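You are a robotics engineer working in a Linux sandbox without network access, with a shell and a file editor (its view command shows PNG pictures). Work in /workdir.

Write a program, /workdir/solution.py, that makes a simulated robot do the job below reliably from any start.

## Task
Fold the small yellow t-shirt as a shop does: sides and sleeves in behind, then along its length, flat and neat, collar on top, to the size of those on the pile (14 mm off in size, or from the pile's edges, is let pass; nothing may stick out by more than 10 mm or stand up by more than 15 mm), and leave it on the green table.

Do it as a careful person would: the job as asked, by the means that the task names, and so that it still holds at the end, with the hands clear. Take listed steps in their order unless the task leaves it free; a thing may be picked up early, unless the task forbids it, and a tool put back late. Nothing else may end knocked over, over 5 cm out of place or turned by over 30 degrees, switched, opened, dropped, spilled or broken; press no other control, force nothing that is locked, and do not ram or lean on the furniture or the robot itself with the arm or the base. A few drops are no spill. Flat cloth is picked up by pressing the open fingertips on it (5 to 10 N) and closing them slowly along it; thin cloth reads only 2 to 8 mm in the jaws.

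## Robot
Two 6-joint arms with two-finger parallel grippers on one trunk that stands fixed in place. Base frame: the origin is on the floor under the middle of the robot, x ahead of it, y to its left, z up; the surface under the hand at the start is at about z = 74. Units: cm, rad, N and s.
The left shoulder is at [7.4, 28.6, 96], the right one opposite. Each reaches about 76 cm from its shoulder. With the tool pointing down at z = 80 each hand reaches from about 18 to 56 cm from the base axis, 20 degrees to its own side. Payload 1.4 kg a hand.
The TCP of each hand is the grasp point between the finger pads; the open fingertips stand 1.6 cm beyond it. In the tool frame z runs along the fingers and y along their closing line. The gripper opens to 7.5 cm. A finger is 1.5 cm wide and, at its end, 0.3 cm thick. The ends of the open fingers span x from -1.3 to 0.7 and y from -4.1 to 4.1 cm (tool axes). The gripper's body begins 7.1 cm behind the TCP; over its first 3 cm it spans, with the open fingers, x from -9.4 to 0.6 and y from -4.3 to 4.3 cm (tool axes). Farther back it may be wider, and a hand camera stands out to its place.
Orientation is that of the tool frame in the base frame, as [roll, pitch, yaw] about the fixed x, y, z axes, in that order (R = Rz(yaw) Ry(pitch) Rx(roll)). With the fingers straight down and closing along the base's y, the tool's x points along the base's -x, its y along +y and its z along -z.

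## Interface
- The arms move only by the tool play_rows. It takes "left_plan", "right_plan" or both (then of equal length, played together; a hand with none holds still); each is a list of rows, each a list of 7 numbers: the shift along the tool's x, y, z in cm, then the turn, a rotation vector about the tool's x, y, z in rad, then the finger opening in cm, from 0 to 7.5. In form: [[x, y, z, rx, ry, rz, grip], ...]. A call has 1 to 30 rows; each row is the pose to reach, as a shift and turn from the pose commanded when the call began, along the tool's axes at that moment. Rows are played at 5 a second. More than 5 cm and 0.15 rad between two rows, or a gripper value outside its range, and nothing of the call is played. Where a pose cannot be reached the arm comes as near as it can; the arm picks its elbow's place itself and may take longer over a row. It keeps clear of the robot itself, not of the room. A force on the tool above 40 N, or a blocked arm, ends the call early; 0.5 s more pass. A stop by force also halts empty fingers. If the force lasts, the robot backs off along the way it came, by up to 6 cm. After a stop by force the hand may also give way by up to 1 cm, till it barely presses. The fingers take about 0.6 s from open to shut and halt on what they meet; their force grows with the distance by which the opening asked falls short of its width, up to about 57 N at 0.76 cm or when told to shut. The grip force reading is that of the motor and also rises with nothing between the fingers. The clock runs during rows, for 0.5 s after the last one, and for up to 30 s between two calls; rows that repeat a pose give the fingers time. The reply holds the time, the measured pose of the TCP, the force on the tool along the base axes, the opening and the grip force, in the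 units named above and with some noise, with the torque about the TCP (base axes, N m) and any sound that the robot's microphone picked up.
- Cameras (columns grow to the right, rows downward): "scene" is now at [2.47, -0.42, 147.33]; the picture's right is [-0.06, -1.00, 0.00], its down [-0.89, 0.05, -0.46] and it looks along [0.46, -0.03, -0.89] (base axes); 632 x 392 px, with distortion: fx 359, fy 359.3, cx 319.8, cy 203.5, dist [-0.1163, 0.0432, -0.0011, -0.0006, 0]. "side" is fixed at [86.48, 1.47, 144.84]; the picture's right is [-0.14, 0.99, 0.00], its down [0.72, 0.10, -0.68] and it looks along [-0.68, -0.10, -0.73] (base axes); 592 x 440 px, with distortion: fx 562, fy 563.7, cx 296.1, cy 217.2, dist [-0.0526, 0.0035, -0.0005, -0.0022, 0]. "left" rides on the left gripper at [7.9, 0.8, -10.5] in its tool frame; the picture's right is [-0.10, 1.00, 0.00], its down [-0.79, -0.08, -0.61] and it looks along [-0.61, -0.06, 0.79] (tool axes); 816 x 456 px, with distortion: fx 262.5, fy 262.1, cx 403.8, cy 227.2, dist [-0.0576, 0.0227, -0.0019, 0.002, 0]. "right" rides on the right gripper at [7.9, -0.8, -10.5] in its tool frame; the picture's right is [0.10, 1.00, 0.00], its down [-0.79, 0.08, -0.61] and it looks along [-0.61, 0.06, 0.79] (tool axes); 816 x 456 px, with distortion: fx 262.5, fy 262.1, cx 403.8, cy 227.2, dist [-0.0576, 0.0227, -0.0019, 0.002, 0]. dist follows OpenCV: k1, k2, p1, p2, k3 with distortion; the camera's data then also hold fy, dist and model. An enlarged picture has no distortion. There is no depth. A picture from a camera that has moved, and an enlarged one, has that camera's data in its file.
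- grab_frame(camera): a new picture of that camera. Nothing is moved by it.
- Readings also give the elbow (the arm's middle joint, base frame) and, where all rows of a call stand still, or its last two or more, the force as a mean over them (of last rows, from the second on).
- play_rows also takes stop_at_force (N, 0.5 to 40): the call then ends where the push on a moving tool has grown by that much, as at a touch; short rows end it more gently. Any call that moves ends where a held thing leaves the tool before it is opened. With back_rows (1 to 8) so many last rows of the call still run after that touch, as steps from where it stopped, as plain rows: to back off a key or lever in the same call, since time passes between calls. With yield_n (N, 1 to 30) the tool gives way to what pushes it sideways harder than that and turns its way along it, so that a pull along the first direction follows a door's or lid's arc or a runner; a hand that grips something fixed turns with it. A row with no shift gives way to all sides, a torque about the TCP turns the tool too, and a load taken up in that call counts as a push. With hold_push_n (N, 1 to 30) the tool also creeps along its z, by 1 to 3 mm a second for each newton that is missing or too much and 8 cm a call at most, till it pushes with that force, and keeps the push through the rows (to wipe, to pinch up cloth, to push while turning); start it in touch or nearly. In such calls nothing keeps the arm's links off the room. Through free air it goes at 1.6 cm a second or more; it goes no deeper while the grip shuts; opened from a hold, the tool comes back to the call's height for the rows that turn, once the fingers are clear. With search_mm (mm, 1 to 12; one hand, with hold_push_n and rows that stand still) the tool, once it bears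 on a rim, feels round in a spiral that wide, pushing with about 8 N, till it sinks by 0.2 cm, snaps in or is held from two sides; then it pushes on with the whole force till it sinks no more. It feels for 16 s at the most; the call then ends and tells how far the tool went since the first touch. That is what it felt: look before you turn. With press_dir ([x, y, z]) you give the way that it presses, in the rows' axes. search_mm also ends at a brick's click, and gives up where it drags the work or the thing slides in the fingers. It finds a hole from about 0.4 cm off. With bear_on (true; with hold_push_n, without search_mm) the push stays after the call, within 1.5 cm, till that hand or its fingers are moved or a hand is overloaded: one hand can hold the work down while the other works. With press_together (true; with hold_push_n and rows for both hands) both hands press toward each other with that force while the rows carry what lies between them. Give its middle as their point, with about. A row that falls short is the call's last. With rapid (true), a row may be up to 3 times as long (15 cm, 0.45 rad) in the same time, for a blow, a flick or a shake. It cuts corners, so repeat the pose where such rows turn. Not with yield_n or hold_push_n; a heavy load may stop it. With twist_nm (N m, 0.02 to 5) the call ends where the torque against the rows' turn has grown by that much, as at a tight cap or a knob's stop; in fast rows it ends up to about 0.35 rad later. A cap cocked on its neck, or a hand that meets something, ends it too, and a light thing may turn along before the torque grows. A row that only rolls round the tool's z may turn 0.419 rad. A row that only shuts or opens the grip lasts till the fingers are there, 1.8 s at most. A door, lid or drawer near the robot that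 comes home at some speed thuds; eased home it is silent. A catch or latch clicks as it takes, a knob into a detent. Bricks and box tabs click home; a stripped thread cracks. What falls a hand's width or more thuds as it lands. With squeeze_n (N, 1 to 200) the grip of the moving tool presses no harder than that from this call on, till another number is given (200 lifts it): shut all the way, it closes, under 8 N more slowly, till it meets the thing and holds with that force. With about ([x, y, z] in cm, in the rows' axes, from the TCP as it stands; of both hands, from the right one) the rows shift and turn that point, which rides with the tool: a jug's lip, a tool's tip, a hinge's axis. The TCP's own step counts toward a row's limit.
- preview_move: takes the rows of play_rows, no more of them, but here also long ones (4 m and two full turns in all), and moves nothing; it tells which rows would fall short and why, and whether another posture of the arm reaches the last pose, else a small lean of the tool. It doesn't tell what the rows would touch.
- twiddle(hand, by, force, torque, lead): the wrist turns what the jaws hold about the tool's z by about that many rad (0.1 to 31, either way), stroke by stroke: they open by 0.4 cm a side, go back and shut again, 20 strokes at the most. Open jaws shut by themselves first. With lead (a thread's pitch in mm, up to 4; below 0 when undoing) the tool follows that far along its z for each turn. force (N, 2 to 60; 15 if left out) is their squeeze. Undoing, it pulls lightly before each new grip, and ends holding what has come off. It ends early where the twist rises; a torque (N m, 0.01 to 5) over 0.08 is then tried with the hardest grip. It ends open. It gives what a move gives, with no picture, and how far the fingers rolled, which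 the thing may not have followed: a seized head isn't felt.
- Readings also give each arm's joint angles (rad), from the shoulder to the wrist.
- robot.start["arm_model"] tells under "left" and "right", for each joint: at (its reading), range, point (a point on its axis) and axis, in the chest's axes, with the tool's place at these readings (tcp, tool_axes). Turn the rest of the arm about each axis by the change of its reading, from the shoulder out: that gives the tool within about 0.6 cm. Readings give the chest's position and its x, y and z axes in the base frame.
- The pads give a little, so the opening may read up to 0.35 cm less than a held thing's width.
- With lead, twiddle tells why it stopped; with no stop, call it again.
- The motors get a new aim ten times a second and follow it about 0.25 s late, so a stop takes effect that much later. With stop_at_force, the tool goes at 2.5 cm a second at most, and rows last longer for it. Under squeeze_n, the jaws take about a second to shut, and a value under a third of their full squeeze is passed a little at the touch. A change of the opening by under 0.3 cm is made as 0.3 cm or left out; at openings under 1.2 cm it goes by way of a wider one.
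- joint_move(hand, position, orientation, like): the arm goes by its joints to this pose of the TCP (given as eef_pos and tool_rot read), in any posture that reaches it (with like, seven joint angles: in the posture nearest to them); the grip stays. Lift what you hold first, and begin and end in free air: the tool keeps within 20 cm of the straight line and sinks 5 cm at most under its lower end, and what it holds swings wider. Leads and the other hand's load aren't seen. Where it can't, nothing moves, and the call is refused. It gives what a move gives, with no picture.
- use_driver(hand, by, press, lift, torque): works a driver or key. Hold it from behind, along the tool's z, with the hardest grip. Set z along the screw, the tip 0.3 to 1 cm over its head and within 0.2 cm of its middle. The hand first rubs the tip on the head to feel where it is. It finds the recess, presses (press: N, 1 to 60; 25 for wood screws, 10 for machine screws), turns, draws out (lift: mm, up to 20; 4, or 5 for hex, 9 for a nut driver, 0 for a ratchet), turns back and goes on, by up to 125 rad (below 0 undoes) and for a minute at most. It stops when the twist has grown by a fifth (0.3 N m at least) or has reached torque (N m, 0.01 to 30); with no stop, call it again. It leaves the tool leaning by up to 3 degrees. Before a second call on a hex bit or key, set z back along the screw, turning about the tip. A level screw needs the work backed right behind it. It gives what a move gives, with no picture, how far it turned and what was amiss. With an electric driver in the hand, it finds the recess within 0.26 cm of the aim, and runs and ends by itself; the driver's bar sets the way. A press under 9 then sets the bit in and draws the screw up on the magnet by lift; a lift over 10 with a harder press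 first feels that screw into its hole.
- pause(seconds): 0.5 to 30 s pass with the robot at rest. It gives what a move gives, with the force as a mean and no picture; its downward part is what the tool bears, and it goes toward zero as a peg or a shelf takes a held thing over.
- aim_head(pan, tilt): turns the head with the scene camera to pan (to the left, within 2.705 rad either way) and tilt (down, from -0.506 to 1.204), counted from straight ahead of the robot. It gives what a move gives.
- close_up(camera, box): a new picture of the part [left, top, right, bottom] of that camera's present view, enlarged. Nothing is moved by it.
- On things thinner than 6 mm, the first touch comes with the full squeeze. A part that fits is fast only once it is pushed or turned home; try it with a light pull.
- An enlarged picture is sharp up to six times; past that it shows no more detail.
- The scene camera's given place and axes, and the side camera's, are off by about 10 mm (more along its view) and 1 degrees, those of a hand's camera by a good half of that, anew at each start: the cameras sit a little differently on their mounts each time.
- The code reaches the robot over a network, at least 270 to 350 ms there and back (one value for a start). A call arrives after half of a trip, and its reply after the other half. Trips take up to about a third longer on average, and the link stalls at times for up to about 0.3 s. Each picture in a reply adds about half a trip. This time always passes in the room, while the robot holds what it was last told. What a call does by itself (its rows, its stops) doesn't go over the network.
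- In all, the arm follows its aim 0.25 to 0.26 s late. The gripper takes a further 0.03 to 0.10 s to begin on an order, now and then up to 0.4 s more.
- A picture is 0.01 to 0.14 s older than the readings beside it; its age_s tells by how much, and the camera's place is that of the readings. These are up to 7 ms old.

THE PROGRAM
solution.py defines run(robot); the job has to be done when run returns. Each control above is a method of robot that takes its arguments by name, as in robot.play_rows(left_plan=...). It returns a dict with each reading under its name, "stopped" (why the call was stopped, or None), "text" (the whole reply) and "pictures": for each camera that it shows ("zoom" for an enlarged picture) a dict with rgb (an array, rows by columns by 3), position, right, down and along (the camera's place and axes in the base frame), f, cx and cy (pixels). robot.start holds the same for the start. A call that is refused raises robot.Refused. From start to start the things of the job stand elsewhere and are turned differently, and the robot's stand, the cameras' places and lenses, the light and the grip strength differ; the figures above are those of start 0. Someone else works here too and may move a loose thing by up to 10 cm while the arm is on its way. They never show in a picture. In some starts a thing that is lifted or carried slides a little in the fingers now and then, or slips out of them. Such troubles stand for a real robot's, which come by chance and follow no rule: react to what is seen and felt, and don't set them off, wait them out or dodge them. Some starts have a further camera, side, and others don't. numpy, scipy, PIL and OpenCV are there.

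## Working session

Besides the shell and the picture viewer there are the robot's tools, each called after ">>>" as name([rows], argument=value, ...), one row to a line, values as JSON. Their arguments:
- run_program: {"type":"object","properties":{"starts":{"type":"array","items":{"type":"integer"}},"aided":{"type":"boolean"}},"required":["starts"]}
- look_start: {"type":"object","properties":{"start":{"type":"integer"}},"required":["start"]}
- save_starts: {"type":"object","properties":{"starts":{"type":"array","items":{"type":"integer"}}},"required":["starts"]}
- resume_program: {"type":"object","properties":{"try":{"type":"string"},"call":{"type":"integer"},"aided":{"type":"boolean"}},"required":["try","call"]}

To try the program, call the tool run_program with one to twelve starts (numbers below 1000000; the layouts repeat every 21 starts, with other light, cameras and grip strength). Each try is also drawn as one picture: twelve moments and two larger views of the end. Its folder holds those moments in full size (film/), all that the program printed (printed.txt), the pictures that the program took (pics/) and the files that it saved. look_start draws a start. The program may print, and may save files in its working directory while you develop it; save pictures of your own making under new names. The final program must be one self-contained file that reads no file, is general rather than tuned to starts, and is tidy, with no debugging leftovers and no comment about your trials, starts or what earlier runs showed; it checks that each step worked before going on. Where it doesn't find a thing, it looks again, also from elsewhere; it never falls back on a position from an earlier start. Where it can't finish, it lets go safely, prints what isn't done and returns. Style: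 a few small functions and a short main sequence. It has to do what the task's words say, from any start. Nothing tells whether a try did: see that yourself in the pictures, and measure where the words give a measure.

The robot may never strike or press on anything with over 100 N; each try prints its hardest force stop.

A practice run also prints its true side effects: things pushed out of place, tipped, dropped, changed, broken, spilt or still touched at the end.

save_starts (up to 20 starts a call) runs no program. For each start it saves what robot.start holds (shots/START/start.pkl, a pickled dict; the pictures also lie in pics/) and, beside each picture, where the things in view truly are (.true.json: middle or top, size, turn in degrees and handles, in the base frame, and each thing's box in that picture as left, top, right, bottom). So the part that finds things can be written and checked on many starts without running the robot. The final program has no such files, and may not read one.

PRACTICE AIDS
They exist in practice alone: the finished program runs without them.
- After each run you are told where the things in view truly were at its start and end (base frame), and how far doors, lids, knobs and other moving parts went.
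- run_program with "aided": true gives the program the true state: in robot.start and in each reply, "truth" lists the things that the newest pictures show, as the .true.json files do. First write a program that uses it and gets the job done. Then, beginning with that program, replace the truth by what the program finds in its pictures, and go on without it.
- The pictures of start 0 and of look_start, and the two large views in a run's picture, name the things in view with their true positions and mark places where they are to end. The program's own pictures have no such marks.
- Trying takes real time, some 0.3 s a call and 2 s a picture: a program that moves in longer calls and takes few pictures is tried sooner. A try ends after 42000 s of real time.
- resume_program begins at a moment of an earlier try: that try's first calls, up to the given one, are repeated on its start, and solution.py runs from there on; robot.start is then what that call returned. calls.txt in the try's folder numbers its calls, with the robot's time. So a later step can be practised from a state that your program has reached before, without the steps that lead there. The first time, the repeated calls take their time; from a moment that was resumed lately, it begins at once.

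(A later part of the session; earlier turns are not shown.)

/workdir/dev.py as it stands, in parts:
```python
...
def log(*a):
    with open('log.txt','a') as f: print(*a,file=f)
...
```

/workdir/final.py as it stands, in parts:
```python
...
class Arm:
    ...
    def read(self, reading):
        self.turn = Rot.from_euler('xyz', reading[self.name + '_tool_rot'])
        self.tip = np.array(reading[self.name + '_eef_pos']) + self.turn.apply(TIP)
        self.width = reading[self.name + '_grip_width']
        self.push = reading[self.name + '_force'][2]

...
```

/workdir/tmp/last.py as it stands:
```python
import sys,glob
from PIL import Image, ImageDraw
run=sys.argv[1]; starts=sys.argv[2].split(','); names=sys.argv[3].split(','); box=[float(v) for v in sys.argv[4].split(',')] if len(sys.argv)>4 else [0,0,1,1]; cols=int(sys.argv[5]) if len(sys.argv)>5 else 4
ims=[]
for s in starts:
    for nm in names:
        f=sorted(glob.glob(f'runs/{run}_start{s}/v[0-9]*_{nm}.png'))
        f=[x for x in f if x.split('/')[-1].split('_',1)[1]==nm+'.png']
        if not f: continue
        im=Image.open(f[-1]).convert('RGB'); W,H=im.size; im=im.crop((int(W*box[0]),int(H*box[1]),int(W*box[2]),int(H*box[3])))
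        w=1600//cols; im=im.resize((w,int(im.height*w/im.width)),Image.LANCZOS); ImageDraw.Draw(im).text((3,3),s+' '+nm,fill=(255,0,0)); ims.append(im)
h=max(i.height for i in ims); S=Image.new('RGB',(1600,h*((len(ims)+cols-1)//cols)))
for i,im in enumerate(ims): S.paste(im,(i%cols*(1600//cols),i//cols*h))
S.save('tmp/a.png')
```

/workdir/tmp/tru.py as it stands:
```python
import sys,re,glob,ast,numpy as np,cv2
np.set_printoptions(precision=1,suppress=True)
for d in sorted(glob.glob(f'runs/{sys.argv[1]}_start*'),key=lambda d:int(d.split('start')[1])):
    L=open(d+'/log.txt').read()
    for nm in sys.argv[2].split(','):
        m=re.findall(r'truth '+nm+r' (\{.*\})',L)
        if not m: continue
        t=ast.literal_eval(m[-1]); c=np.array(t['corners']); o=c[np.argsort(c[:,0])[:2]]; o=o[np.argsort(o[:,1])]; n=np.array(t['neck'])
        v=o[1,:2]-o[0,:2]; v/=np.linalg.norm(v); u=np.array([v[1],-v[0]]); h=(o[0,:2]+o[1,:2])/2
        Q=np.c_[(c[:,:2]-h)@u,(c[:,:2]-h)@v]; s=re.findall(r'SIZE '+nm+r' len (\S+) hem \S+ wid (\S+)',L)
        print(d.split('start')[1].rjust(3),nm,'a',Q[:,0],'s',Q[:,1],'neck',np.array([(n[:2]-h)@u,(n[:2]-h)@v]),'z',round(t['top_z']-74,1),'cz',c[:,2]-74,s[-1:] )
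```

View /workdir/tmp/a.png

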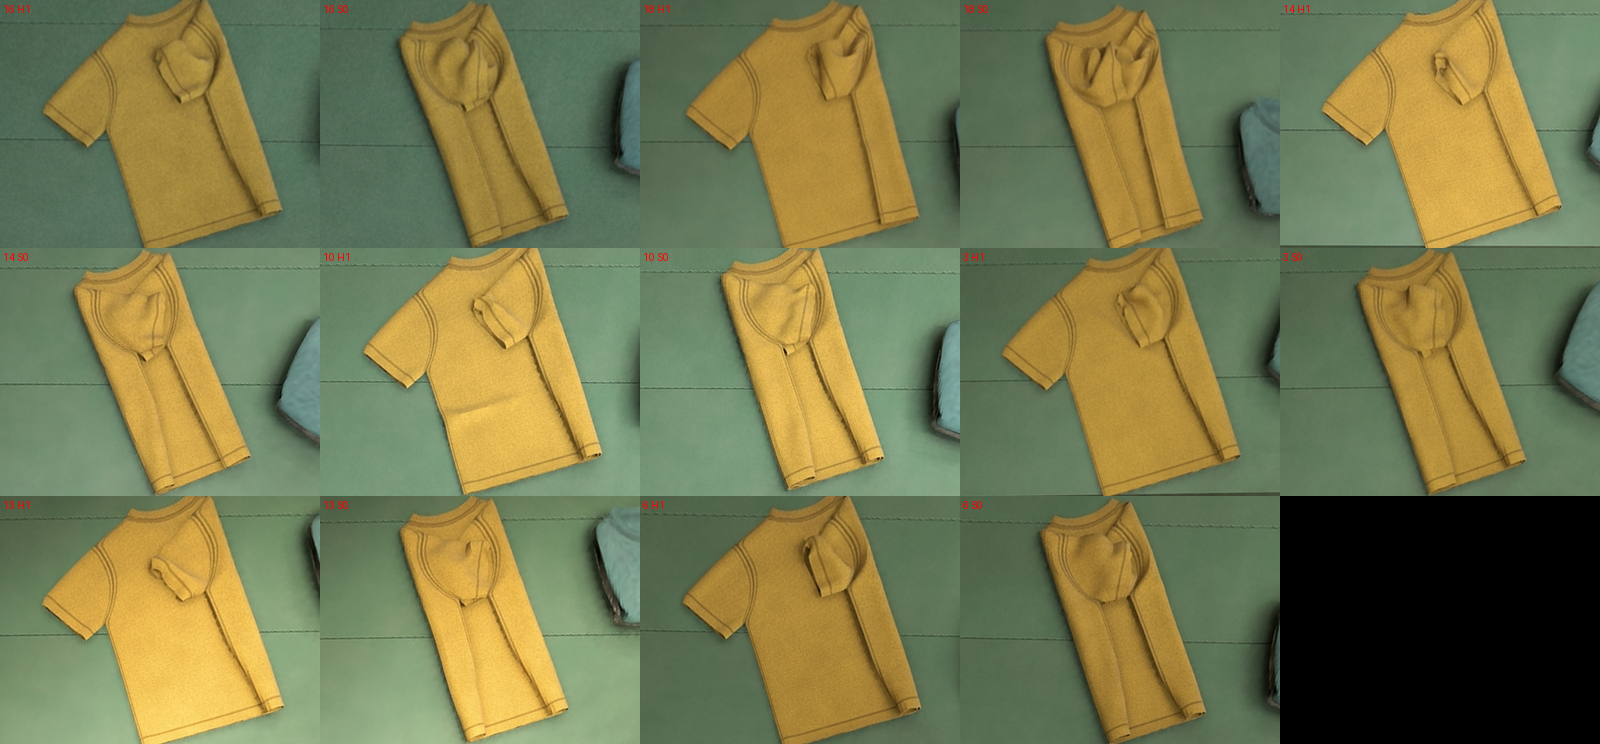

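```bash
cd /workdir; diff tmp/final_020.py tmp/final_021.py; for r in 020 021; do for d in runs/${r}_start*; do echo "$d $(grep -E 'AT S' $d/log.txt | tail -1 | cut -c1-60) $(grep -E 'CORNERS' $d/log.txt | tail -1)"; grep -A2 -E "AT S" $d/log.txt | tail -2; done; done
```

```text
595c595
< def slide(bot, point, frames, width):
---
> def slide(bot, point, frames):
597c597
<     arm = bot.right
---
>     arm, width = bot.right, 3.7
612c612,615
<     """Where the shirt should lie for its next fold: in reach, clear of the pile, and square."""
---
>     """Where the shirt should lie for its next fold: in reach, and clear of the pile.
> 
>     For the second side it lies askew: drawn sideways by its middle, without turning, it would buckle at the waist.
>     """
615,616c618,620
<     rightmost, clearance = (-21, 27) if bot.stage == FLAT else (-28, 12)
<     return Frame(bot.edge + 1, max(rightmost, bot.shirt.origin[1] if bot.pile is None else bot.pile + clearance), 0)
---
>     rightmost, clearance, heading = (-21, 27, 0) if bot.stage == FLAT else (-27, 15.5, 0.25)
>     y = max(rightmost, bot.shirt(17, 0)[1] if bot.pile is None else bot.pile + clearance)
>     return frame_through(np.array([bot.edge + 18.2, y]), (17, 0), heading)
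620c624
<     x, y, _ = bot.shirt(30, 0) - work_place(bot)(30, 0)
---
>     x, y, _ = bot.shirt(24, 0) - work_place(bot)(24, 0)
625c629
<     """Slide the shirt to its work place, by the point that brings it square and pulls the cloth rather than push it."""
---
>     """Slide the shirt to its work place, by the point that turns it right and pulls the cloth rather than push it."""
627,630c631,634
<     goals = [Frame(bot.edge + 1, goal.origin[1], 0), goal] if goal.origin[0] < bot.edge - 1 else [goal]
<     centre, alongs, acrosses, width = {FLAT: ((17.4, 0), range(9, 23), range(-6, 7), 3.5),
<                                        ONE_SIDE: ((18.0, 2.3), np.arange(16, 18.5, 0.2), [VAR['s']], 7.5),
<                                        STRIP: ((17.3, 0), np.arange(15, 18.7, 0.1), [0], 4.0)}[bot.stage]
---
>     goals = [Frame(bot.edge + 1, 0, 0), goal] if bot.stage == STRIP and goal.origin[0] < bot.edge - 1 else [goal]
>     centre, alongs, acrosses = {FLAT: ((17.4, 0), range(9, 23), range(-6, 7)),
>                                 ONE_SIDE: ((18.0, 2.3), np.arange(11, 14.3, 0.2), [0.7]),
>                                 STRIP: ((17.3, 0), np.arange(15, 18.7, 0.1), [0])}[bot.stage]
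635c639
<         return (trail(shirt, point, centre, goals)[-1].heading / 0.02) ** 2 + ((lead - 6) / 3) ** 2
---
>         return ((trail(shirt, point, centre, goals)[-1].heading - goal.heading) / 0.02) ** 2 + ((lead - 6) / 3) ** 2
638c642,647
<     slide(bot, best, trail(shirt, best, centre, goals), width)
---
>     slide(bot, best, trail(shirt, best, centre, goals))
> 
> 
> def corner(shape, direction, depth):
>     """The middle of those points of a shape that stand out farthest in this direction."""
>     return shape[shape @ direction > (shape @ direction).max() - depth].mean(0)
653,654c662,666
<     a, s = (25.9 if side < 0 else 25.4), 19.4
<     yaw, rest = (0.0, 1.5) if side < 0 else (0.15, 2.2)
---
>     inset, yaw, rest = (0.4, 0.0, 1.5) if side < 0 else (0.7, 0.15, 2.2)
>     a, s = corner(shape, [0, side], 0.3) * [1, side] - [inset, 2.05]
>     log('   CUFF', round(a, 2), round(s, 2))  #DEV
>     if s < 14:
>         raise Failed('a sleeve neither lies open nor is folded in')
681a694
>     dev_slip(bot, ('side', side), [arm])  #DEV
687c700
<     for pulls in range(6):
---
>     for pulls in range(9):
693,695c706
<         if wide > 5.3 and pulls:
<             raise Upset('the side does not follow the sleeve')
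<         if not wide > 0.35 or pulls == 5:
---
>         if not wide > 0.3 + 0.07 * pulls or pulls == 8:
698a710,712
>     if wide > 3:
>         carry(bot, {arm: [arc(angle) for angle in (2.55, 1.8, 1.0, 0.4, 0)]}, 3.0)
>         raise Upset('the side does not follow the sleeve')
717d730
<         diagonal = np.array([np.sin(np.radians(50)), arm.side * np.cos(np.radians(50))])
721c734
<         corners[arm] = rim[rim @ diagonal > (rim @ diagonal).max() - 0.5].mean(0)
---
>         corners[arm] = corner(rim, [0.77, 0.64 * arm.side], 0.5)
727c740
<     return {arm: shirt.local(held[arm]) - corners[arm] + [SHOULDER, arm.side * half] for arm in bot.arms}
---
>     return {arm: shirt.local(held[arm]) - corners[arm] + [SHOULDER, arm.side * half + 0.3] for arm in bot.arms}
772c785
<     dev_side(bot, shirt(15, 0), 'top', 22)  #DEV
---
>     dev_slip(bot, 'top', bot.arms)  #DEV
775a789
>     dev_slip(bot, 'late', bot.arms)  #DEV
820c834
<     for a, across in VAR['pats']:
---
>     for a, across in ((15.4, 3), (14.6, 1), (12, 2.2), (8.5, 1.2), (4, 2.5)):
822c836
<         bot.go({arm: [(shirt(a, s, height), turn) for s in (-across, across) for height in (6.5, 3, VAR['deep'], VAR['deep'], 3, 6.5)]})
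---
>         bot.go({arm: [(shirt(a, s, height), turn) for s in (-across, across) for height in (6, 3, 0.1, 0.1, 3, 6)]})
runs/020_start0    AT S1 [27.79  0.4   0.02] pile -49.3    CORNERS [34.18  6.43] [34.05 -6.63] PICK [-2.22 -1.09] [-2.16  0.98]
   prof [7.6 7.6 7.5 7.4 7.4 7.5 7.6 7.6]
   prof [7.4 7.6 7.7 7.7 7.5 7.4 7.3 7.1]
runs/020_start12    AT S1 [27.1  -1.38  0.07] pile -41.7    CORNERS [34.76  6.3 ] [34.48 -6.75] PICK [-1.93 -1.18] [-2.14  1.2 ]
   prof [7.3 7.4 7.6 7.5 7.4 7.3 7.4 7.5]
   prof [7.5 7.3 7.1 7.  6.9 6.8 7.  6.9]
runs/020_start14    AT S1 [28.92 -2.98  0.09] pile -33.4    CORNERS [33.47  6.21] [32.24 -7.51] PICK [-2.02 -0.74] [-2.16  1.  ]
   prof [7.7 7.4 6.4 6.4 6.8 7.5 8.2 8.5]
   prof [7.1 7.5 7.7 7.8 7.7 7.6 7.3 6.9]
runs/020_start16  
runs/020_start17    AT S1 [27.3  -1.05  0.01] pile -39.6    CORNERS [34.81  6.27] [34.66 -6.53] PICK [-1.67 -1.41] [-2.23  1.02]
   prof [7.3 7.3 7.3 7.3 7.3 7.1 7.2 7.2]
   prof [7.5 7.4 7.3 7.2 7.2 7.3 7.3 7.2]
runs/020_start18  
runs/020_start19    AT S1 [28.96 -1.95  0.03] pile -37.0    CORNERS [34.29  6.02] [33.72 -6.77] PICK [-2.29 -1.16] [-2.14  1.03]
   prof [7.6 7.3 7.1 6.9 6.8 7.  7.4 7.7]
   prof [7.4 7.6 7.6 7.6 7.5 7.4 7.1 6.7]
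runs/020_start2    AT S1 [27.88 -1.29 -0.04] pile -48.7    CORNERS [33.91  6.68] [33.38 -6.75] PICK [-2.06 -1.1 ] [-2.01  1.11]
   prof [7.5 7.3 7.1 6.9 6.8 6.9 7.4 7.7]
   prof [7.2 7.4 7.5 7.6 7.6 7.5 7.5 7.2]
runs/020_start3    AT S1 [26.96 -0.16 -0.  ] pile -38.3    CORNERS [34.25  7.15] [34.69 -6.65] PICK [-1.97 -1.03] [-2.21  0.88]
   prof [7.7 7.8 7.8 7.7 7.7 7.5 7.6 7.6]
   prof [7.7 7.8 7.7 7.7 7.6 7.6 7.7 7.8]
runs/020_start4    AT S1 [26.34 -0.18  0.01] pile -51.5    CORNERS [34.73  6.42] [34.48 -6.54] PICK [-2.11 -1.01] [-2.17  1.13]
   prof [7.5 7.5 7.4 7.1 7.1 7.  7.2 7.3]
   prof [6.8 7.1 7.2 7.3 7.4 7.5 7.5 7.3]
runs/020_start8    AT S1 [28.5  -1.8   0.03] pile -50.1    CORNERS [33.98  6.61] [33.57 -6.96] PICK [-1.64 -1.47] [-2.    1.05]
   prof [7.6 7.4 7.2 7.1 7.1 7.2 7.8 8.1]
   prof [7.2 7.4 7.6 7.6 7.6 7.6 7.6 7.3]
runs/020_start9    AT S1 [27.43  0.87 -0.08] pile -45.1    CORNERS [34.54  7.03] [34.64 -6.36] PICK [-2.04 -0.85] [-2.19  1.08]
   prof [7.1 7.3 7.4 7.3 7.3 7.2 7.3 7.1]
   prof [7.5 7.5 7.2 7.2 7.2 7.2 7.4 7.5]
runs/021_start1  
runs/021_start10    AT S1 [26.86  2.24 -0.1 ] pile -44.9    CORNERS [34.57  7.06] [34.28 -6.76] PICK [-2.18 -0.81] [-1.45  1.58]
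   prof [0.  0.  7.8 7.5 7.3 7.2 7.5 7.6]
   prof [0.  0.  7.5 7.5 7.5 7.6 7.6 7.6]
runs/021_start11  
runs/021_start13    AT S1 [26.07  3.23 -0.14] pile -41.9    CORNERS [34.24  7.01] [34.64 -6.54] PICK [-1.96 -1.17] [-2.03  1.13]
   prof [0.  8.8 8.6 8.2 7.8 7.5 7.5 7.4]
   prof [7.6 7.7 7.7 7.7 7.5 7.5 7.6 7.7]
runs/021_start14    AT S1 [28.16  0.15 -0.04] pile -33.3    CORNERS [33.92  6.45] [33.29 -7.22] PICK [-3.18 -0.37] [-1.9   1.21]
   prof [7.8 7.6 7.4 7.1 7.2 7.5 8.1 8.5]
   prof [7.4 7.6 7.8 7.8 7.7 7.6 7.5 7.2]
runs/021_start15    AT S3 [27.89  0.21 -0.02] pile -34.6    CORNERS [33.88  6.53] [30.19 -6.01] PICK [-1.84 -1.14] [-2.2   0.67]
   prof [7.8 7.9 7.9 7.8 7.6 7.7 7.8 5.2]
   prof [8.5 8.4 8.1 7.9 7.8 7.7 7.7 7.5]
runs/021_start16    AT S1 [27.12  0.24  0.  ] pile -45.2    CORNERS [34.36  7.13] [34.66 -6.5 ] PICK [-1.68 -1.17] [-2.4   1.01]
   prof [7.4 7.5 7.5 7.5 7.5 7.5 7.6 7.5]
   prof [7.5 7.5 7.4 7.3 7.4 7.5 7.6 7.6]
runs/021_start18    AT S1 [27.53  2.67 -0.26] pile -40.0    CORNERS [34.1   6.52] [33.52 -7.29] PICK [-1.83 -1.1 ] [-1.5   1.47]
   prof [7.7 7.3 6.9 6.8 7.5 7.9 8.7 8.8]
   prof [7.  7.4 7.6 7.7 7.7 7.6 7.6 7.4]
runs/021_start19    AT S10 [29.2   0.06  0.05] pile -37.1    CORNERS [34.06  6.18] [33.85 -6.87] PICK [-2.07 -0.81] [-1.95  1.17]
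   prof [8.4 8.4 8.3 8.1 8.  7.6 7.4 5.9]
   prof [7.7 7.7 7.7 7.7 7.7 7.6 7.6 7.1]
runs/021_start3    AT S1 [27.    4.33 -0.28] pile -38.3    CORNERS [34.35  7.04] [34.54 -6.74] PICK [-2.48 -1.18] [-1.86  1.09]
   prof [0.  7.7 7.6 7.6 7.6 7.5 7.6 7.6]
   prof [7.8 7.7 7.6 7.5 7.4 7.5 7.7 7.7]
runs/021_start6    AT S1 [26.79  3.33 -0.17] pile -48.0    CORNERS [34.56  6.91] [34.68 -6.38] PICK [-2.33 -1.07] [-1.84  1.28]
   prof [0.  8.  8.  7.7 7.5 7.4 7.4 7.2]
   prof [7.7 7.7 7.6 7.6 7.5 7.5 7.5 7.6]
runs/021_start7    AT S4 [31.48  2.43 -0.23] pile -43.3    CORNERS [27.48  7.7 ] [28.09 -5.82] PICK [-1.43 -1.52] [-0.79  1.76]
   prof [7.6 7.8 7.8 7.6 7.5 7.3 6.2 4.6]
   prof [8.2 7.9 7.6 7.2 7.1 8.9 6.6 0. ]
```

```bash
cd /workdir; for r in 020 021; do for d in runs/${r}_start*; do echo "$d $(grep -m1 VAR $d/log.txt | cut -c1-30) E $(python3 - <<E
import re,ast
L=open('$d/log.txt').read()
m=re.findall(r'truth E (\{.*\})',L)
print(round(ast.literal_eval(m[-1])['top_z']-74,1) if m else '', re.findall(r'PATTED (\S+ \S+)',L))
E
)"; done; done; grep -E " pat " runs/021_start3/log.txt; grep "truth P" runs/021_start3/log.txt
```

```text
runs/020_start0 VAR {'s': 3.7, 'deep': -1.0, ' E 4.0 ['15.5 3.5', '15.5 3.4', '12.5 3.4', '9.5 3.3', '6.5 3.3', '4 3.2', '14 3.2', '16.3 3.2']
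runs/020_start12 VAR {'s': 5.0, 'deep': 0, 'pat E 3.9 ['15.5 3.5', '15.5 3.4', '12.5 3.4', '9.5 3.4', '6.5 3.3', '4 2.9', '14 2.9', '16.3 3.2']
runs/020_start14 VAR {'s': 3.7, 'deep': 0, 'pat E 3.7 ['15.5 3.2', '15.5 3.2', '12.5 3.2', '9.5 3.2', '6.5 3.3', '4 3.1', '14 3.1', '16.3 3.1']
runs/020_start16 VAR {'s': 5.0, 'deep': 0, 'pat E  []
runs/020_start17 VAR {'s': 3.7, 'deep': -1.0, ' E 3.4 ['15.5 3.2', '15.5 3.2', '12.5 3.2', '9.5 3.2', '6.5 3.2', '4 3.3', '14 3.3', '16.3 3.3']
runs/020_start18 VAR {'s': 3.7, 'deep': 0, 'pat E  []
runs/020_start19 VAR {'s': 3.7, 'deep': 0, 'pat E 3.7 ['15.5 3.4', '15.5 3.4', '12.5 3.1', '9.5 3.0', '6.5 3.1', '4 2.9', '14 2.9', '16.3 2.9']
runs/020_start2 VAR {'s': 5.0, 'deep': 0, 'pat E 3.7 ['15.5 3.6', '15.5 3.5', '12.5 3.3', '9.5 3.3', '6.5 3.3', '4 3.3', '14 3.3', '16.3 3.4']
runs/020_start3 VAR {'s': 3.7, 'deep': -1.0, ' E 3.9 ['15.5 3.5', '15.5 3.4', '12.5 3.5', '9.5 3.4', '6.5 3.3', '4 3.3', '14 3.3', '16.3 3.3']
runs/020_start4 VAR {'s': 5.0, 'deep': 0, 'pat E 3.5 ['15.5 3.4', '15.5 3.4', '12.5 3.2', '9.5 3.2', '6.5 3.2', '4 3.2', '14 3.2', '16.3 3.2']
runs/020_start8 VAR {'s': 3.7, 'deep': -1.0, ' E 3.6 ['15.5 3.0', '15.5 2.8', '12.5 2.8', '9.5 2.8', '6.5 2.8', '4 2.7', '14 2.6', '16.3 3.1']
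runs/020_start9 VAR {'s': 5.0, 'deep': -1.0, ' E 4.2 ['15.5 3.3', '15.5 3.2', '12.5 3.3', '9.5 3.3', '6.5 3.2', '4 2.9', '14 2.9', '16.3 2.8']
runs/021_start1 VAR {'id': 1, 'slip': ('side', E  []
runs/021_start10 VAR {'id': 10, 'slip': None, ' E 3.6 ['15.4 3.6', '14.6 3.6', '12 3.6', '8.5 3.6', '4 3.1']
runs/021_start11 VAR {'id': 11, 'slip': ('side' E  []
runs/021_start13 VAR {'id': 13, 'slip': None, ' E 4.2 ['15.4 4.2', '14.6 4.2', '12 4.1', '8.5 4.0', '4 3.2']
runs/021_start14 VAR {'id': 14, 'slip': None, ' E 3.9 ['15.4 3.4', '14.6 3.4', '12 3.3', '8.5 3.2', '4 3.1']
runs/021_start15 VAR {'id': 15, 'slip': 'top',  E 4.3 ['15.4 4.3', '14.6 4.3', '12 4.2', '8.5 4.2', '4 3.9']
runs/021_start16 VAR {'id': 16, 'slip': None, ' E 4.0 ['15.4 3.6', '14.6 3.6', '12 3.4', '8.5 3.2', '4 3.2']
runs/021_start18 VAR {'id': 18, 'slip': None, ' E 4.8 ['15.4 4.4', '14.6 4.2', '12 3.8', '8.5 3.7', '4 3.7']
runs/021_start19 VAR {'id': 19, 'slip': 'late', E  []
runs/021_start3 VAR {'id': 3, 'slip': None, 'h E 4.4 ['15.4 3.8', '14.6 3.8', '12 3.8', '8.5 3.8', '4 3.8']
runs/021_start6 VAR {'id': 6, 'slip': None, 'h E 4.1 ['15.4 3.9', '14.6 3.8', '12 3.4', '8.5 3.4', '4 3.4']
runs/021_start7 VAR {'id': 7, 'slip': 'top', ' E 6.3 ['15.4 6.4', '14.6 5.9', '12 4.8', '8.5 4.1', '4 4.1']
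[191s/2256] pat r tip [38.62 -1.49 83.27] F [-0.6, -0.9, 0.2] w 7.51
[196s/2313] pat r tip [49.57  1.49 78.8 ] F [2.4, 1.7, -0.4] w 7.51
[200s/2366] pat r tip [48.71 -0.73 78.91] F [1.9, 0.6, 0.0] w 7.51
[204s/2438] pat r tip [46.25  0.77 78.87] F [0.5, -0.1, -0.8] w 7.51
[208s/2504] pat r tip [43.06 -0.96 78.67] F [0.1, -0.1, -1.8] w 7.51
[212s/2558] pat r tip [38.27  0.32 79.3 ] F [-0.2, -0.1, -1.0] w 7.51
   truth P {'corners': [[49.9, 5.9, 76.0], [33.0, 5.5, 75.1], [32.9, -9.9, 75.1], [49.4, -9.2, 76.5]], 'top_z': 77.8, 'own_corners': [[33.1, -7.3, 74.7], [33.2, 1.2, 74.8], [43.2, -1.7, 74.4], [41.4, -0.9, 75.7]], 'lies_open': 0.3, 'neck': [35.0, -1.7, 74.8]}
```

```bash
cd /workdir; python3 tmp/last.py 021 16,18,14,10,3,13,6,15 P_side 0.1,0.1,0.9,0.9 4
```

```text
(no output)
```

View /workdir/tmp/a.png

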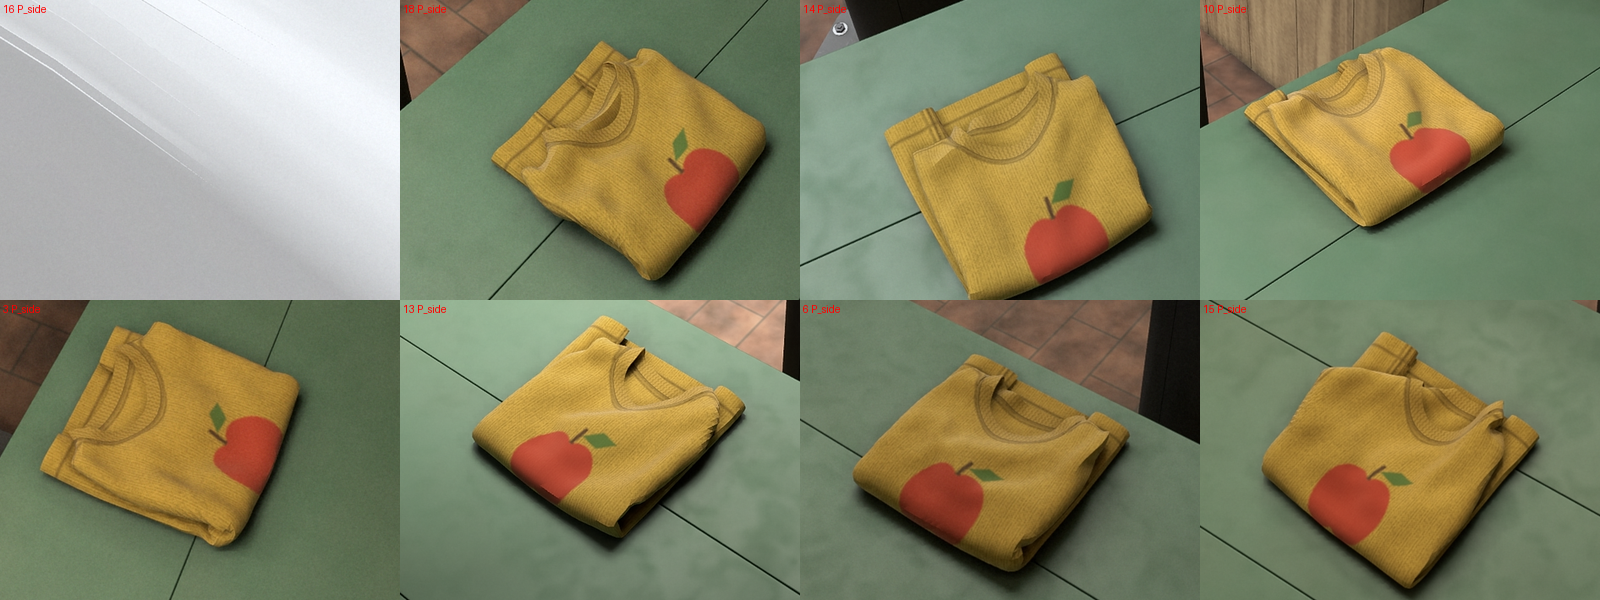

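```bash
cd /workdir; for r in 019 020 021; do for d in runs/${r}_start*; do grep -E "^SLIDE|AT [FHS][0-9]" $d/log.txt | awk -v d=$d '/SLIDE/{s=$0;next} s{print d, s, "=>", $0; s=""}' | grep "AT S" | cut -c6-150; done; done; grep -A12 "AT S0" runs/021_start3/log.txt; grep -A22 "^SLIDE" runs/021_start3/log.txt | tail -24
```

```text
019_start0 SLIDE [ 29.98 -28.33   0.06] to [27.    0.08 -0.  ] by [17.  0.] tilt 0.15 =>    AT S1 [27.25  0.72  0.  ] pile -49.3
019_start0 SLIDE [31.31  3.71 -0.11] to [27.04  1.11 -0.07] by [15.  0.] tilt 0.2 =>    AT S3 [26.4   2.93 -0.15] pile -49.3
019_start0 SLIDE [26.4   2.93 -0.15] to [27.15  2.14 -0.14] by [15.  0.] tilt 0.1 =>    AT S4 [28.36  2.61 -0.15] pile -49.3
019_start0 SLIDE [30.78  3.47 -0.16] to [27.13  1.98 -0.13] by [15.  0.] tilt 0.15 =>    AT S6 [27.27  3.8  -0.19] pile -49.3
019_start0 SLIDE [27.27  3.8  -0.19] to [27.24  2.65 -0.18] by [15.  0.] tilt 0.1 =>    AT S7 [27.57  3.43 -0.19] pile -49.3
019_start1 SLIDE [ 29.11 -27.43   0.03] to [27.   -0.13  0.01] by [17.2  0. ] tilt 0.1 =>    AT S1 [28.36 -2.38  0.08] pile -53.5
019_start10 SLIDE [ 39.12 -27.15   0.03] to [27.   -0.11  0.01] by [17.2  0. ] tilt 0.45 =>    AT S1 [27.14  0.57 -0.01] pile -45.1
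019_start11 SLIDE [ 35.32 -28.26   0.07] to [27.   -0.1   0.01] by [17.  0.] tilt 0.35 =>    AT S1 [27.07  1.59 -0.08] pile -43.9
019_start13 SLIDE [ 32.71 -27.5    0.05] to [27.   -0.15  0.01] by [17.1  0. ] tilt 0.25 =>    AT S1 [25.72 -1.8   0.07] pile -42.1
019_start15 SLIDE [ 24.99 -22.42   0.06] to [27.    0.08 -0.  ] by [16.9  0. ] tilt 0.1 =>    AT S1 [28.13 -0.71 -0.04] pile -34.6
019_start17 SLIDE [ 32.16 -24.61  -0.01] to [27.    0.14 -0.01] by [17.3  0. ] tilt 0.2 =>    AT S1 [28.16 -4.73  0.19] pile -39.5
019_start17 SLIDE [28.16 -4.73  0.19] to [27.18 -2.3   0.15] by [15.  0.] tilt 0.15 =>    AT S2 [27.62 -1.63  0.12] pile -39.5
019_start19 SLIDE [ 26.25 -24.67   0.12] to [27.    0.06 -0.  ] by [16.6  0. ] tilt 0.1 =>    AT S1 [29.14 -1.86 -0.01] pile -37.2
019_start19 SLIDE [29.14 -1.86 -0.01] to [27.    0.22 -0.01] by [16.8  0. ] tilt 0.1 =>    AT S2 [28.89 -1.35  0.05] pile -37.2
019_start3 SLIDE [ 33.25 -24.57   0.12] to [27. -0.  0.] by [16.6  0. ] tilt 0.25 =>    AT S1 [26.82 -2.26  0.05] pile -38.3
019_start5 SLIDE [ 33.68 -27.68   0.06] to [27.    0.07 -0.  ] by [17.  0.] tilt 0.3 =>    AT S1 [27.5  -0.23 -0.01] pile -50.2
019_start6 SLIDE [ 34.25 -27.32   0.02] to [27.   -0.07  0.  ] by [17.2  0. ] tilt 0.3 =>    AT S1 [26.93  3.32 -0.17] pile -48.0
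019_start6 SLIDE [26.93  3.32 -0.17] to [27.17  2.28 -0.15] by [15.  0.] tilt 0.25 =>    AT S2 [27.31  4.54 -0.26] pile -48.0
019_start7 SLIDE [ 33.07 -27.36   0.05] to [27.   -0.11  0.01] by [17.1  0. ] tilt 0.25 =>    AT S1 [26.19 -0.14  0.01] pile -43.3
020_start0 SLIDE [ 30.15 -27.5    0.02] to [27.   -0.05  0.  ] by [17.2  0. ] tilt 0.15 =>    AT S1 [27.79  0.4   0.02] pile -49.3
020_start12 SLIDE [ 30.62 -25.44  -0.03] to [27.   -0.15  0.01] by [17.5  0. ] tilt 0.2 =>    AT S1 [27.1  -1.38  0.07] pile -41.7
020_start14 SLIDE [ 29.66 -18.6   -0.03] to [27.   -0.01  0.  ] by [17.5  0. ] tilt 0.1 =>    AT S1 [28.92 -2.98  0.09] pile -33.4
020_start17 SLIDE [ 32.14 -26.05   0.03] to [27.   -0.13  0.01] by [17.2  0. ] tilt 0.2 =>    AT S1 [27.3  -1.05  0.01] pile -39.6
020_start19 SLIDE [ 26.41 -22.91  -0.03] to [27.    0.15 -0.01] by [17.4  0. ] tilt 0.1 =>    AT S1 [28.96 -1.95  0.03] pile -37.0
020_start2 SLIDE [ 25.88 -27.06   0.05] to [27.    0.14 -0.01] by [17.  0.] tilt 0.1 =>    AT S1 [27.88 -1.29 -0.04] pile -48.7
020_start3 SLIDE [ 33.44 -26.12   0.06] to [27.    0.02 -0.  ] by [17.  0.] tilt 0.25 =>    AT S1 [26.96 -0.16 -0.  ] pile -38.3
020_start4 SLIDE [ 31.27 -27.44   0.02] to [27.    0.08 -0.  ] by [17.2  0. ] tilt 0.2 =>    AT S1 [26.34 -0.18  0.01] pile -51.5
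020_start8 SLIDE [ 28.29 -27.95   0.08] to [27.   -0.02  0.  ] by [16.9  0. ] tilt 0.1 =>    AT S1 [28.5  -1.8   0.03] pile -50.1
020_start9 SLIDE [ 30.99 -26.92   0.04] to [27.    0.02 -0.  ] by [17.1  0. ] tilt 0.2 =>    AT S1 [27.43  0.87 -0.08] pile -45.1
021_start10 SLIDE [ 40.15 -31.1    0.31] to [27.    0.12 -0.01] by [15.7  0. ] tilt 0.4 =>    AT S1 [26.86  2.24 -0.1 ] pile -44.9
021_start13 SLIDE [ 33.47 -31.42   0.32] to [27.   -0.02  0.  ] by [15.7  0. ] tilt 0.2 =>    AT S1 [26.07  3.23 -0.14] pile -41.9
021_start14 SLIDE [ 29.95 -22.81   0.39] to [27.07 -1.48  0.1 ] by [15.  0.] tilt 0.1 =>    AT S1 [28.16  0.15 -0.04] pile -33.3
021_start15 SLIDE [ 25.55 -23.13   0.32] to [27.   -0.32  0.02] by [15.  0.] tilt 0.1 =>    AT S1 [27.71  0.26 -0.06] pile -34.6
021_start15 SLIDE [35.89 -2.12  0.11] to [27.06 -1.35  0.09] by [15.  0.] tilt 0.3 =>    AT S3 [27.89  0.21 -0.02] pile -34.6
021_start16 SLIDE [ 32.12 -32.2    0.35] to [27.   -0.13  0.01] by [15.6  0. ] tilt 0.1 =>    AT S1 [27.12  0.24  0.  ] pile -45.2
021_start18 SLIDE [ 28.95 -28.9    0.3 ] to [27.   -0.12  0.01] by [15.7  0. ] tilt 0.1 =>    AT S1 [27.53  2.67 -0.26] pile -40.0
021_start19 SLIDE [ 27.39 -25.22   0.31] to [27.    0.07 -0.  ] by [15.2  0. ] tilt 0.1 =>    AT S1 [28.4  0.6 -0.1] pile -37.1
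021_start19 SLIDE [35.92 -4.57  0.16] to [27.08 -1.54  0.1 ] by [15.  0.] tilt 0.25 =>    AT S3 [28.5  -0.89  0.08] pile -37.1
021_start3 SLIDE [ 34.06 -27.11   0.34] to [27.    0.02 -0.  ] by [15.2  0. ] tilt 0.2 =>    AT S1 [27.    4.33 -0.28] pile -38.3
021_start6 SLIDE [ 35.46 -31.86   0.32] to [27.   -0.02  0.  ] by [15.7  0. ] tilt 0.25 =>    AT S1 [26.79  3.33 -0.17] pile -48.0
021_start7 SLIDE [ 33.69 -31.57   0.31] to [27.   -0.12  0.01] by [15.8  0. ] tilt 0.2 =>    AT S1 [26.21  2.28 -0.08] pile -43.3
021_start7 SLIDE [35.35  0.87 -0.13] to [27.13  1.97 -0.13] by [15.  0.] tilt 0.25 =>    AT S3 [24.38  5.88 -0.29] pile -43.3
021_start7 SLIDE [24.38  5.88 -0.29] to [27.57  4.08 -0.28] by [15.  0.] tilt 0.15 =>    AT S4 [31.48  2.43 -0.23] pile -43.3
   AT S0 [ 34.06 -27.11   0.34] pile -38.3
   prof [7.7 7.7 7.7 7.6 7.6 7.7 7.9 7.8]
   prof [7.7 7.7 7.7 7.6 7.6 7.8 7.8 7.8]
SLIDE [ 34.06 -27.11   0.34] to [27.    0.02 -0.  ] by [15.2  0. ] tilt 0.2
[124s/1442] press r tip [ 48.61 -21.85  78.53] F [0.2, -0.2, 1.0] w 3.74
   sight right  at [ 48.72 -21.65  78.16] off [ 1.96 -0.7  -0.33] turn [ 4.   1.8 -4.3] q 1.0 n 528
[126s/1447] touch r tip [ 48.45 -22.03  76.08] F [0.2, 1.0, -0.3] w 3.74
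[128s/1482] touch r tip [ 48.34 -22.07  74.07] F [-0.4, -0.8, 10.7] w 3.74
   MISS [ 0.06  0.01 -0.  ]
[133s/1591] slide r tip [44.88  1.34 74.29] F [2.5, 0.5, 7.7] w 3.74
[134s/1621] slide r tip [42.39  0.6  74.26] F [3.2, 1.0, 6.8] w 3.74
[136s/1649] slide r tip [42.36  0.31 81.15] F [-0.3, -0.7, -0.4] w 3.74
[140s/1659] park l tip [29.99 23.95 96.22] F [-0.4, 0.8, -0.4] w 7.51
--
SLIDE [ 34.06 -27.11   0.34] to [27.    0.02 -0.  ] by [15.2  0. ] tilt 0.2
[124s/1442] press r tip [ 48.61 -21.85  78.53] F [0.2, -0.2, 1.0] w 3.74
   sight right  at [ 48.72 -21.65  78.16] off [ 1.96 -0.7  -0.33] turn [ 4.   1.8 -4.3] q 1.0 n 528
[126s/1447] touch r tip [ 48.45 -22.03  76.08] F [0.2, 1.0, -0.3] w 3.74
[128s/1482] touch r tip [ 48.34 -22.07  74.07] F [-0.4, -0.8, 10.7] w 3.74
   MISS [ 0.06  0.01 -0.  ]
[133s/1591] slide r tip [44.88  1.34 74.29] F [2.5, 0.5, 7.7] w 3.74
[134s/1621] slide r tip [42.39  0.6  74.26] F [3.2, 1.0, 6.8] w 3.74
[136s/1649] slide r tip [42.36  0.31 81.15] F [-0.3, -0.7, -0.4] w 3.74
[140s/1659] park l tip [29.99 23.95 96.22] F [-0.4, 0.8, -0.4] w 7.51
[140s/1659] park r tip [ 17.54 -54.14  96.09] F [-0.7, 1.7, 0.0] w 3.74
LOOK 2 1.0 [27.    4.33 -0.28]
   truth S1 {'corners': [[28.6, 11.4, 75.2], [24.1, -2.1, 74.0], [56.1, -12.5, 74.4], [60.0, 1.8, 75.0]], 'top_z': 77.1, 'own_corners': [[25.5, -0.5, 72.4], [27.6, 7.7, 74.5], [51.8, -6.8, 75.7], [53.9, -1.7, 74.7]], 'lies_open': 0.54, 'neck': [58.5, -5.8, 74.2]}
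   AT S1 [27.    4.33 -0.28] pile -38.3
   prof [0.  7.7 7.6 7.6 7.6 7.5 7.6 7.6]
   prof [7.8 7.7 7.6 7.5 7.4 7.5 7.7 7.7]
[148s/1677] fold_length l tip [40.96 13.64 85.23] F [0.1, 0.2, 1.1] w 4.77
[148s/1677] fold_length r tip [41.04 -7.83 85.05] F [-0.6, -0.5, 0.0] w 4.62
   sight left  at [41.4  12.65 85.2 ] off [ 1.85 -0.85  0.03] turn [ 3.1 -1.9  0.5] q 0.91 n 559
   sight right  at [41.3  -7.8  83.85] off [ 2.22 -0.67 -1.53] turn [ 0.4  4.2 -4.2] q 0.97 n 469
[152s/1690] press l tip [61.89  2.22 78.83] F [-1.7, 0.3, -0.1] w 4.77
[152s/1690] press r tip [ 58.3  -11.06  78.68] F [1.2, 0.1, 0.6] w 4.62
   sight left  at [62.13  3.04 78.43] off [ 2.09 -0.03 -0.37] turn [ 0.5 -2.1  1.3] q 0.98 n 425
```

```bash
cd /workdir; python3 tmp/last.py 021 16,18,14,10,3,13,6 S1,dra1 0.1,0.1,0.9,0.9 7
```

```text
(no output)
```

View /workdir/tmp/a.png

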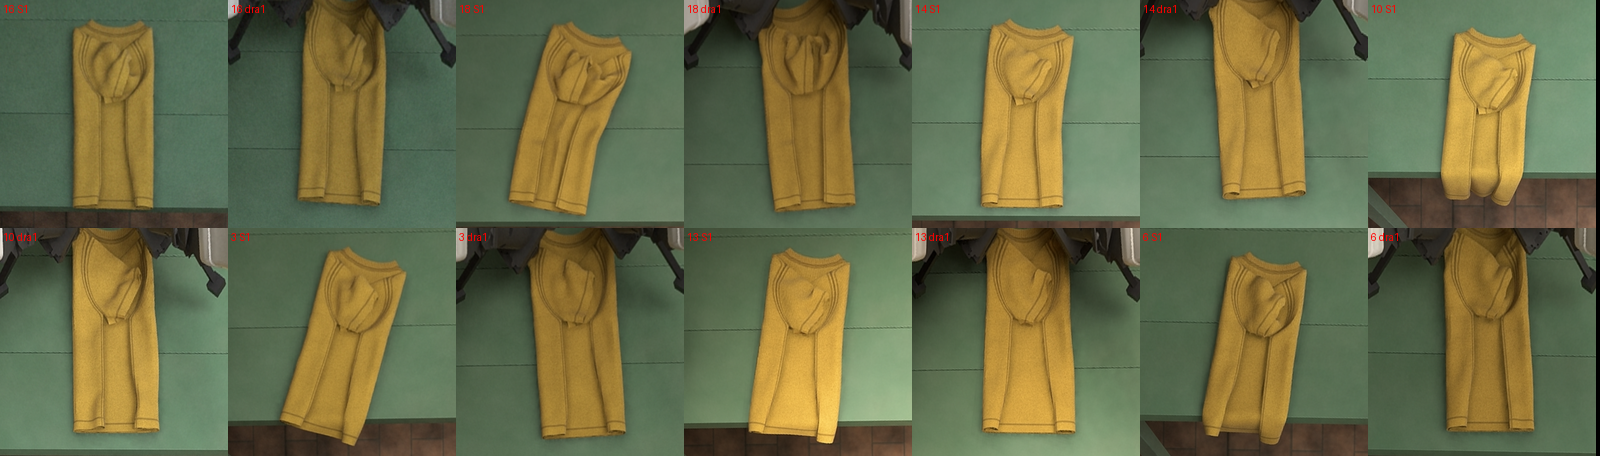

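```bash
cd /workdir; python3 tmp/tru.py 020 E; python3 tmp/last.py 021 13,14,16 lay2,lay3,held,E 0,0,1,1 4
```

```text
  0 E a [ 0.   0.  17.  16.5] s [ 7.8 -7.8 -7.8  7.6] neck [ 2.8 -1.2] z 4.0 cz [0.5 1.2 1.9 1.3] [('17.5', '16.4')]
  2 E a [16.5  0.   0.  16.4] s [ 7.4  7.3 -7.3 -6.9] neck [ 2.1 -0.2] z 3.7 cz [1.1 0.5 1.2 2.1] [('17.0', '15.7')]
  3 E a [-0.   0.  16.8 16. ] s [ 7.9 -7.9 -7.4  8.1] neck [ 1.6 -1. ] z 3.9 cz [0.7 1.1 1.2 0.3] [('17.0', '16.6')]
  4 E a [16.  -0.   0.  16.6] s [ 7.4  7.1 -7.1 -7.2] neck [ 0.9 -0.2] z 3.5 cz [0.2 1.  1.2 1.2] [('16.4', '16.1')]
  8 E a [ 0.   0.  16.7 16.9] s [ 7.3 -7.3 -7.6  6.9] neck [ 2.6 -0.6] z 3.6 cz [0.2 0.2 1.9 2.3] [('17.4', '16.4')]
  9 E a [ 0.  -0.  16.8 16.5] s [ 7.3 -7.3 -7.   7.5] neck [2.7 0. ] z 4.2 cz [0.8 1.1 2.2 2.2] [('17.6', '16.4')]
 12 E a [16.4  0.   0.  16.8] s [ 7.3  7.3 -7.3 -7.1] neck [ 2.3 -0.4] z 3.9 cz [2.1 0.2 0.2 2.1] [('17.2', '15.9')]
 14 E a [16.9 -0.   0.  17.1] s [ 7.9  7.9 -7.9 -7.5] neck [ 3.  -1.3] z 3.7 cz [1.8 0.6 1.1 1.5] [('17.5', '16.7')]
 17 E a [17.4  0.   0.  16.7] s [ 7.4  7.4 -7.4 -7.1] neck [2.8 0.4] z 3.4 cz [1.5 0.4 1.2 0.7] [('17.5', '15.7')]
 19 E a [16.9 -0.  -0.  17. ] s [ 7.1  7.6 -7.6 -7.3] neck [2.7 0.1] z 3.7 cz [1.6 1.1 1.2 0.5] [('17.4', '15.5')]
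```

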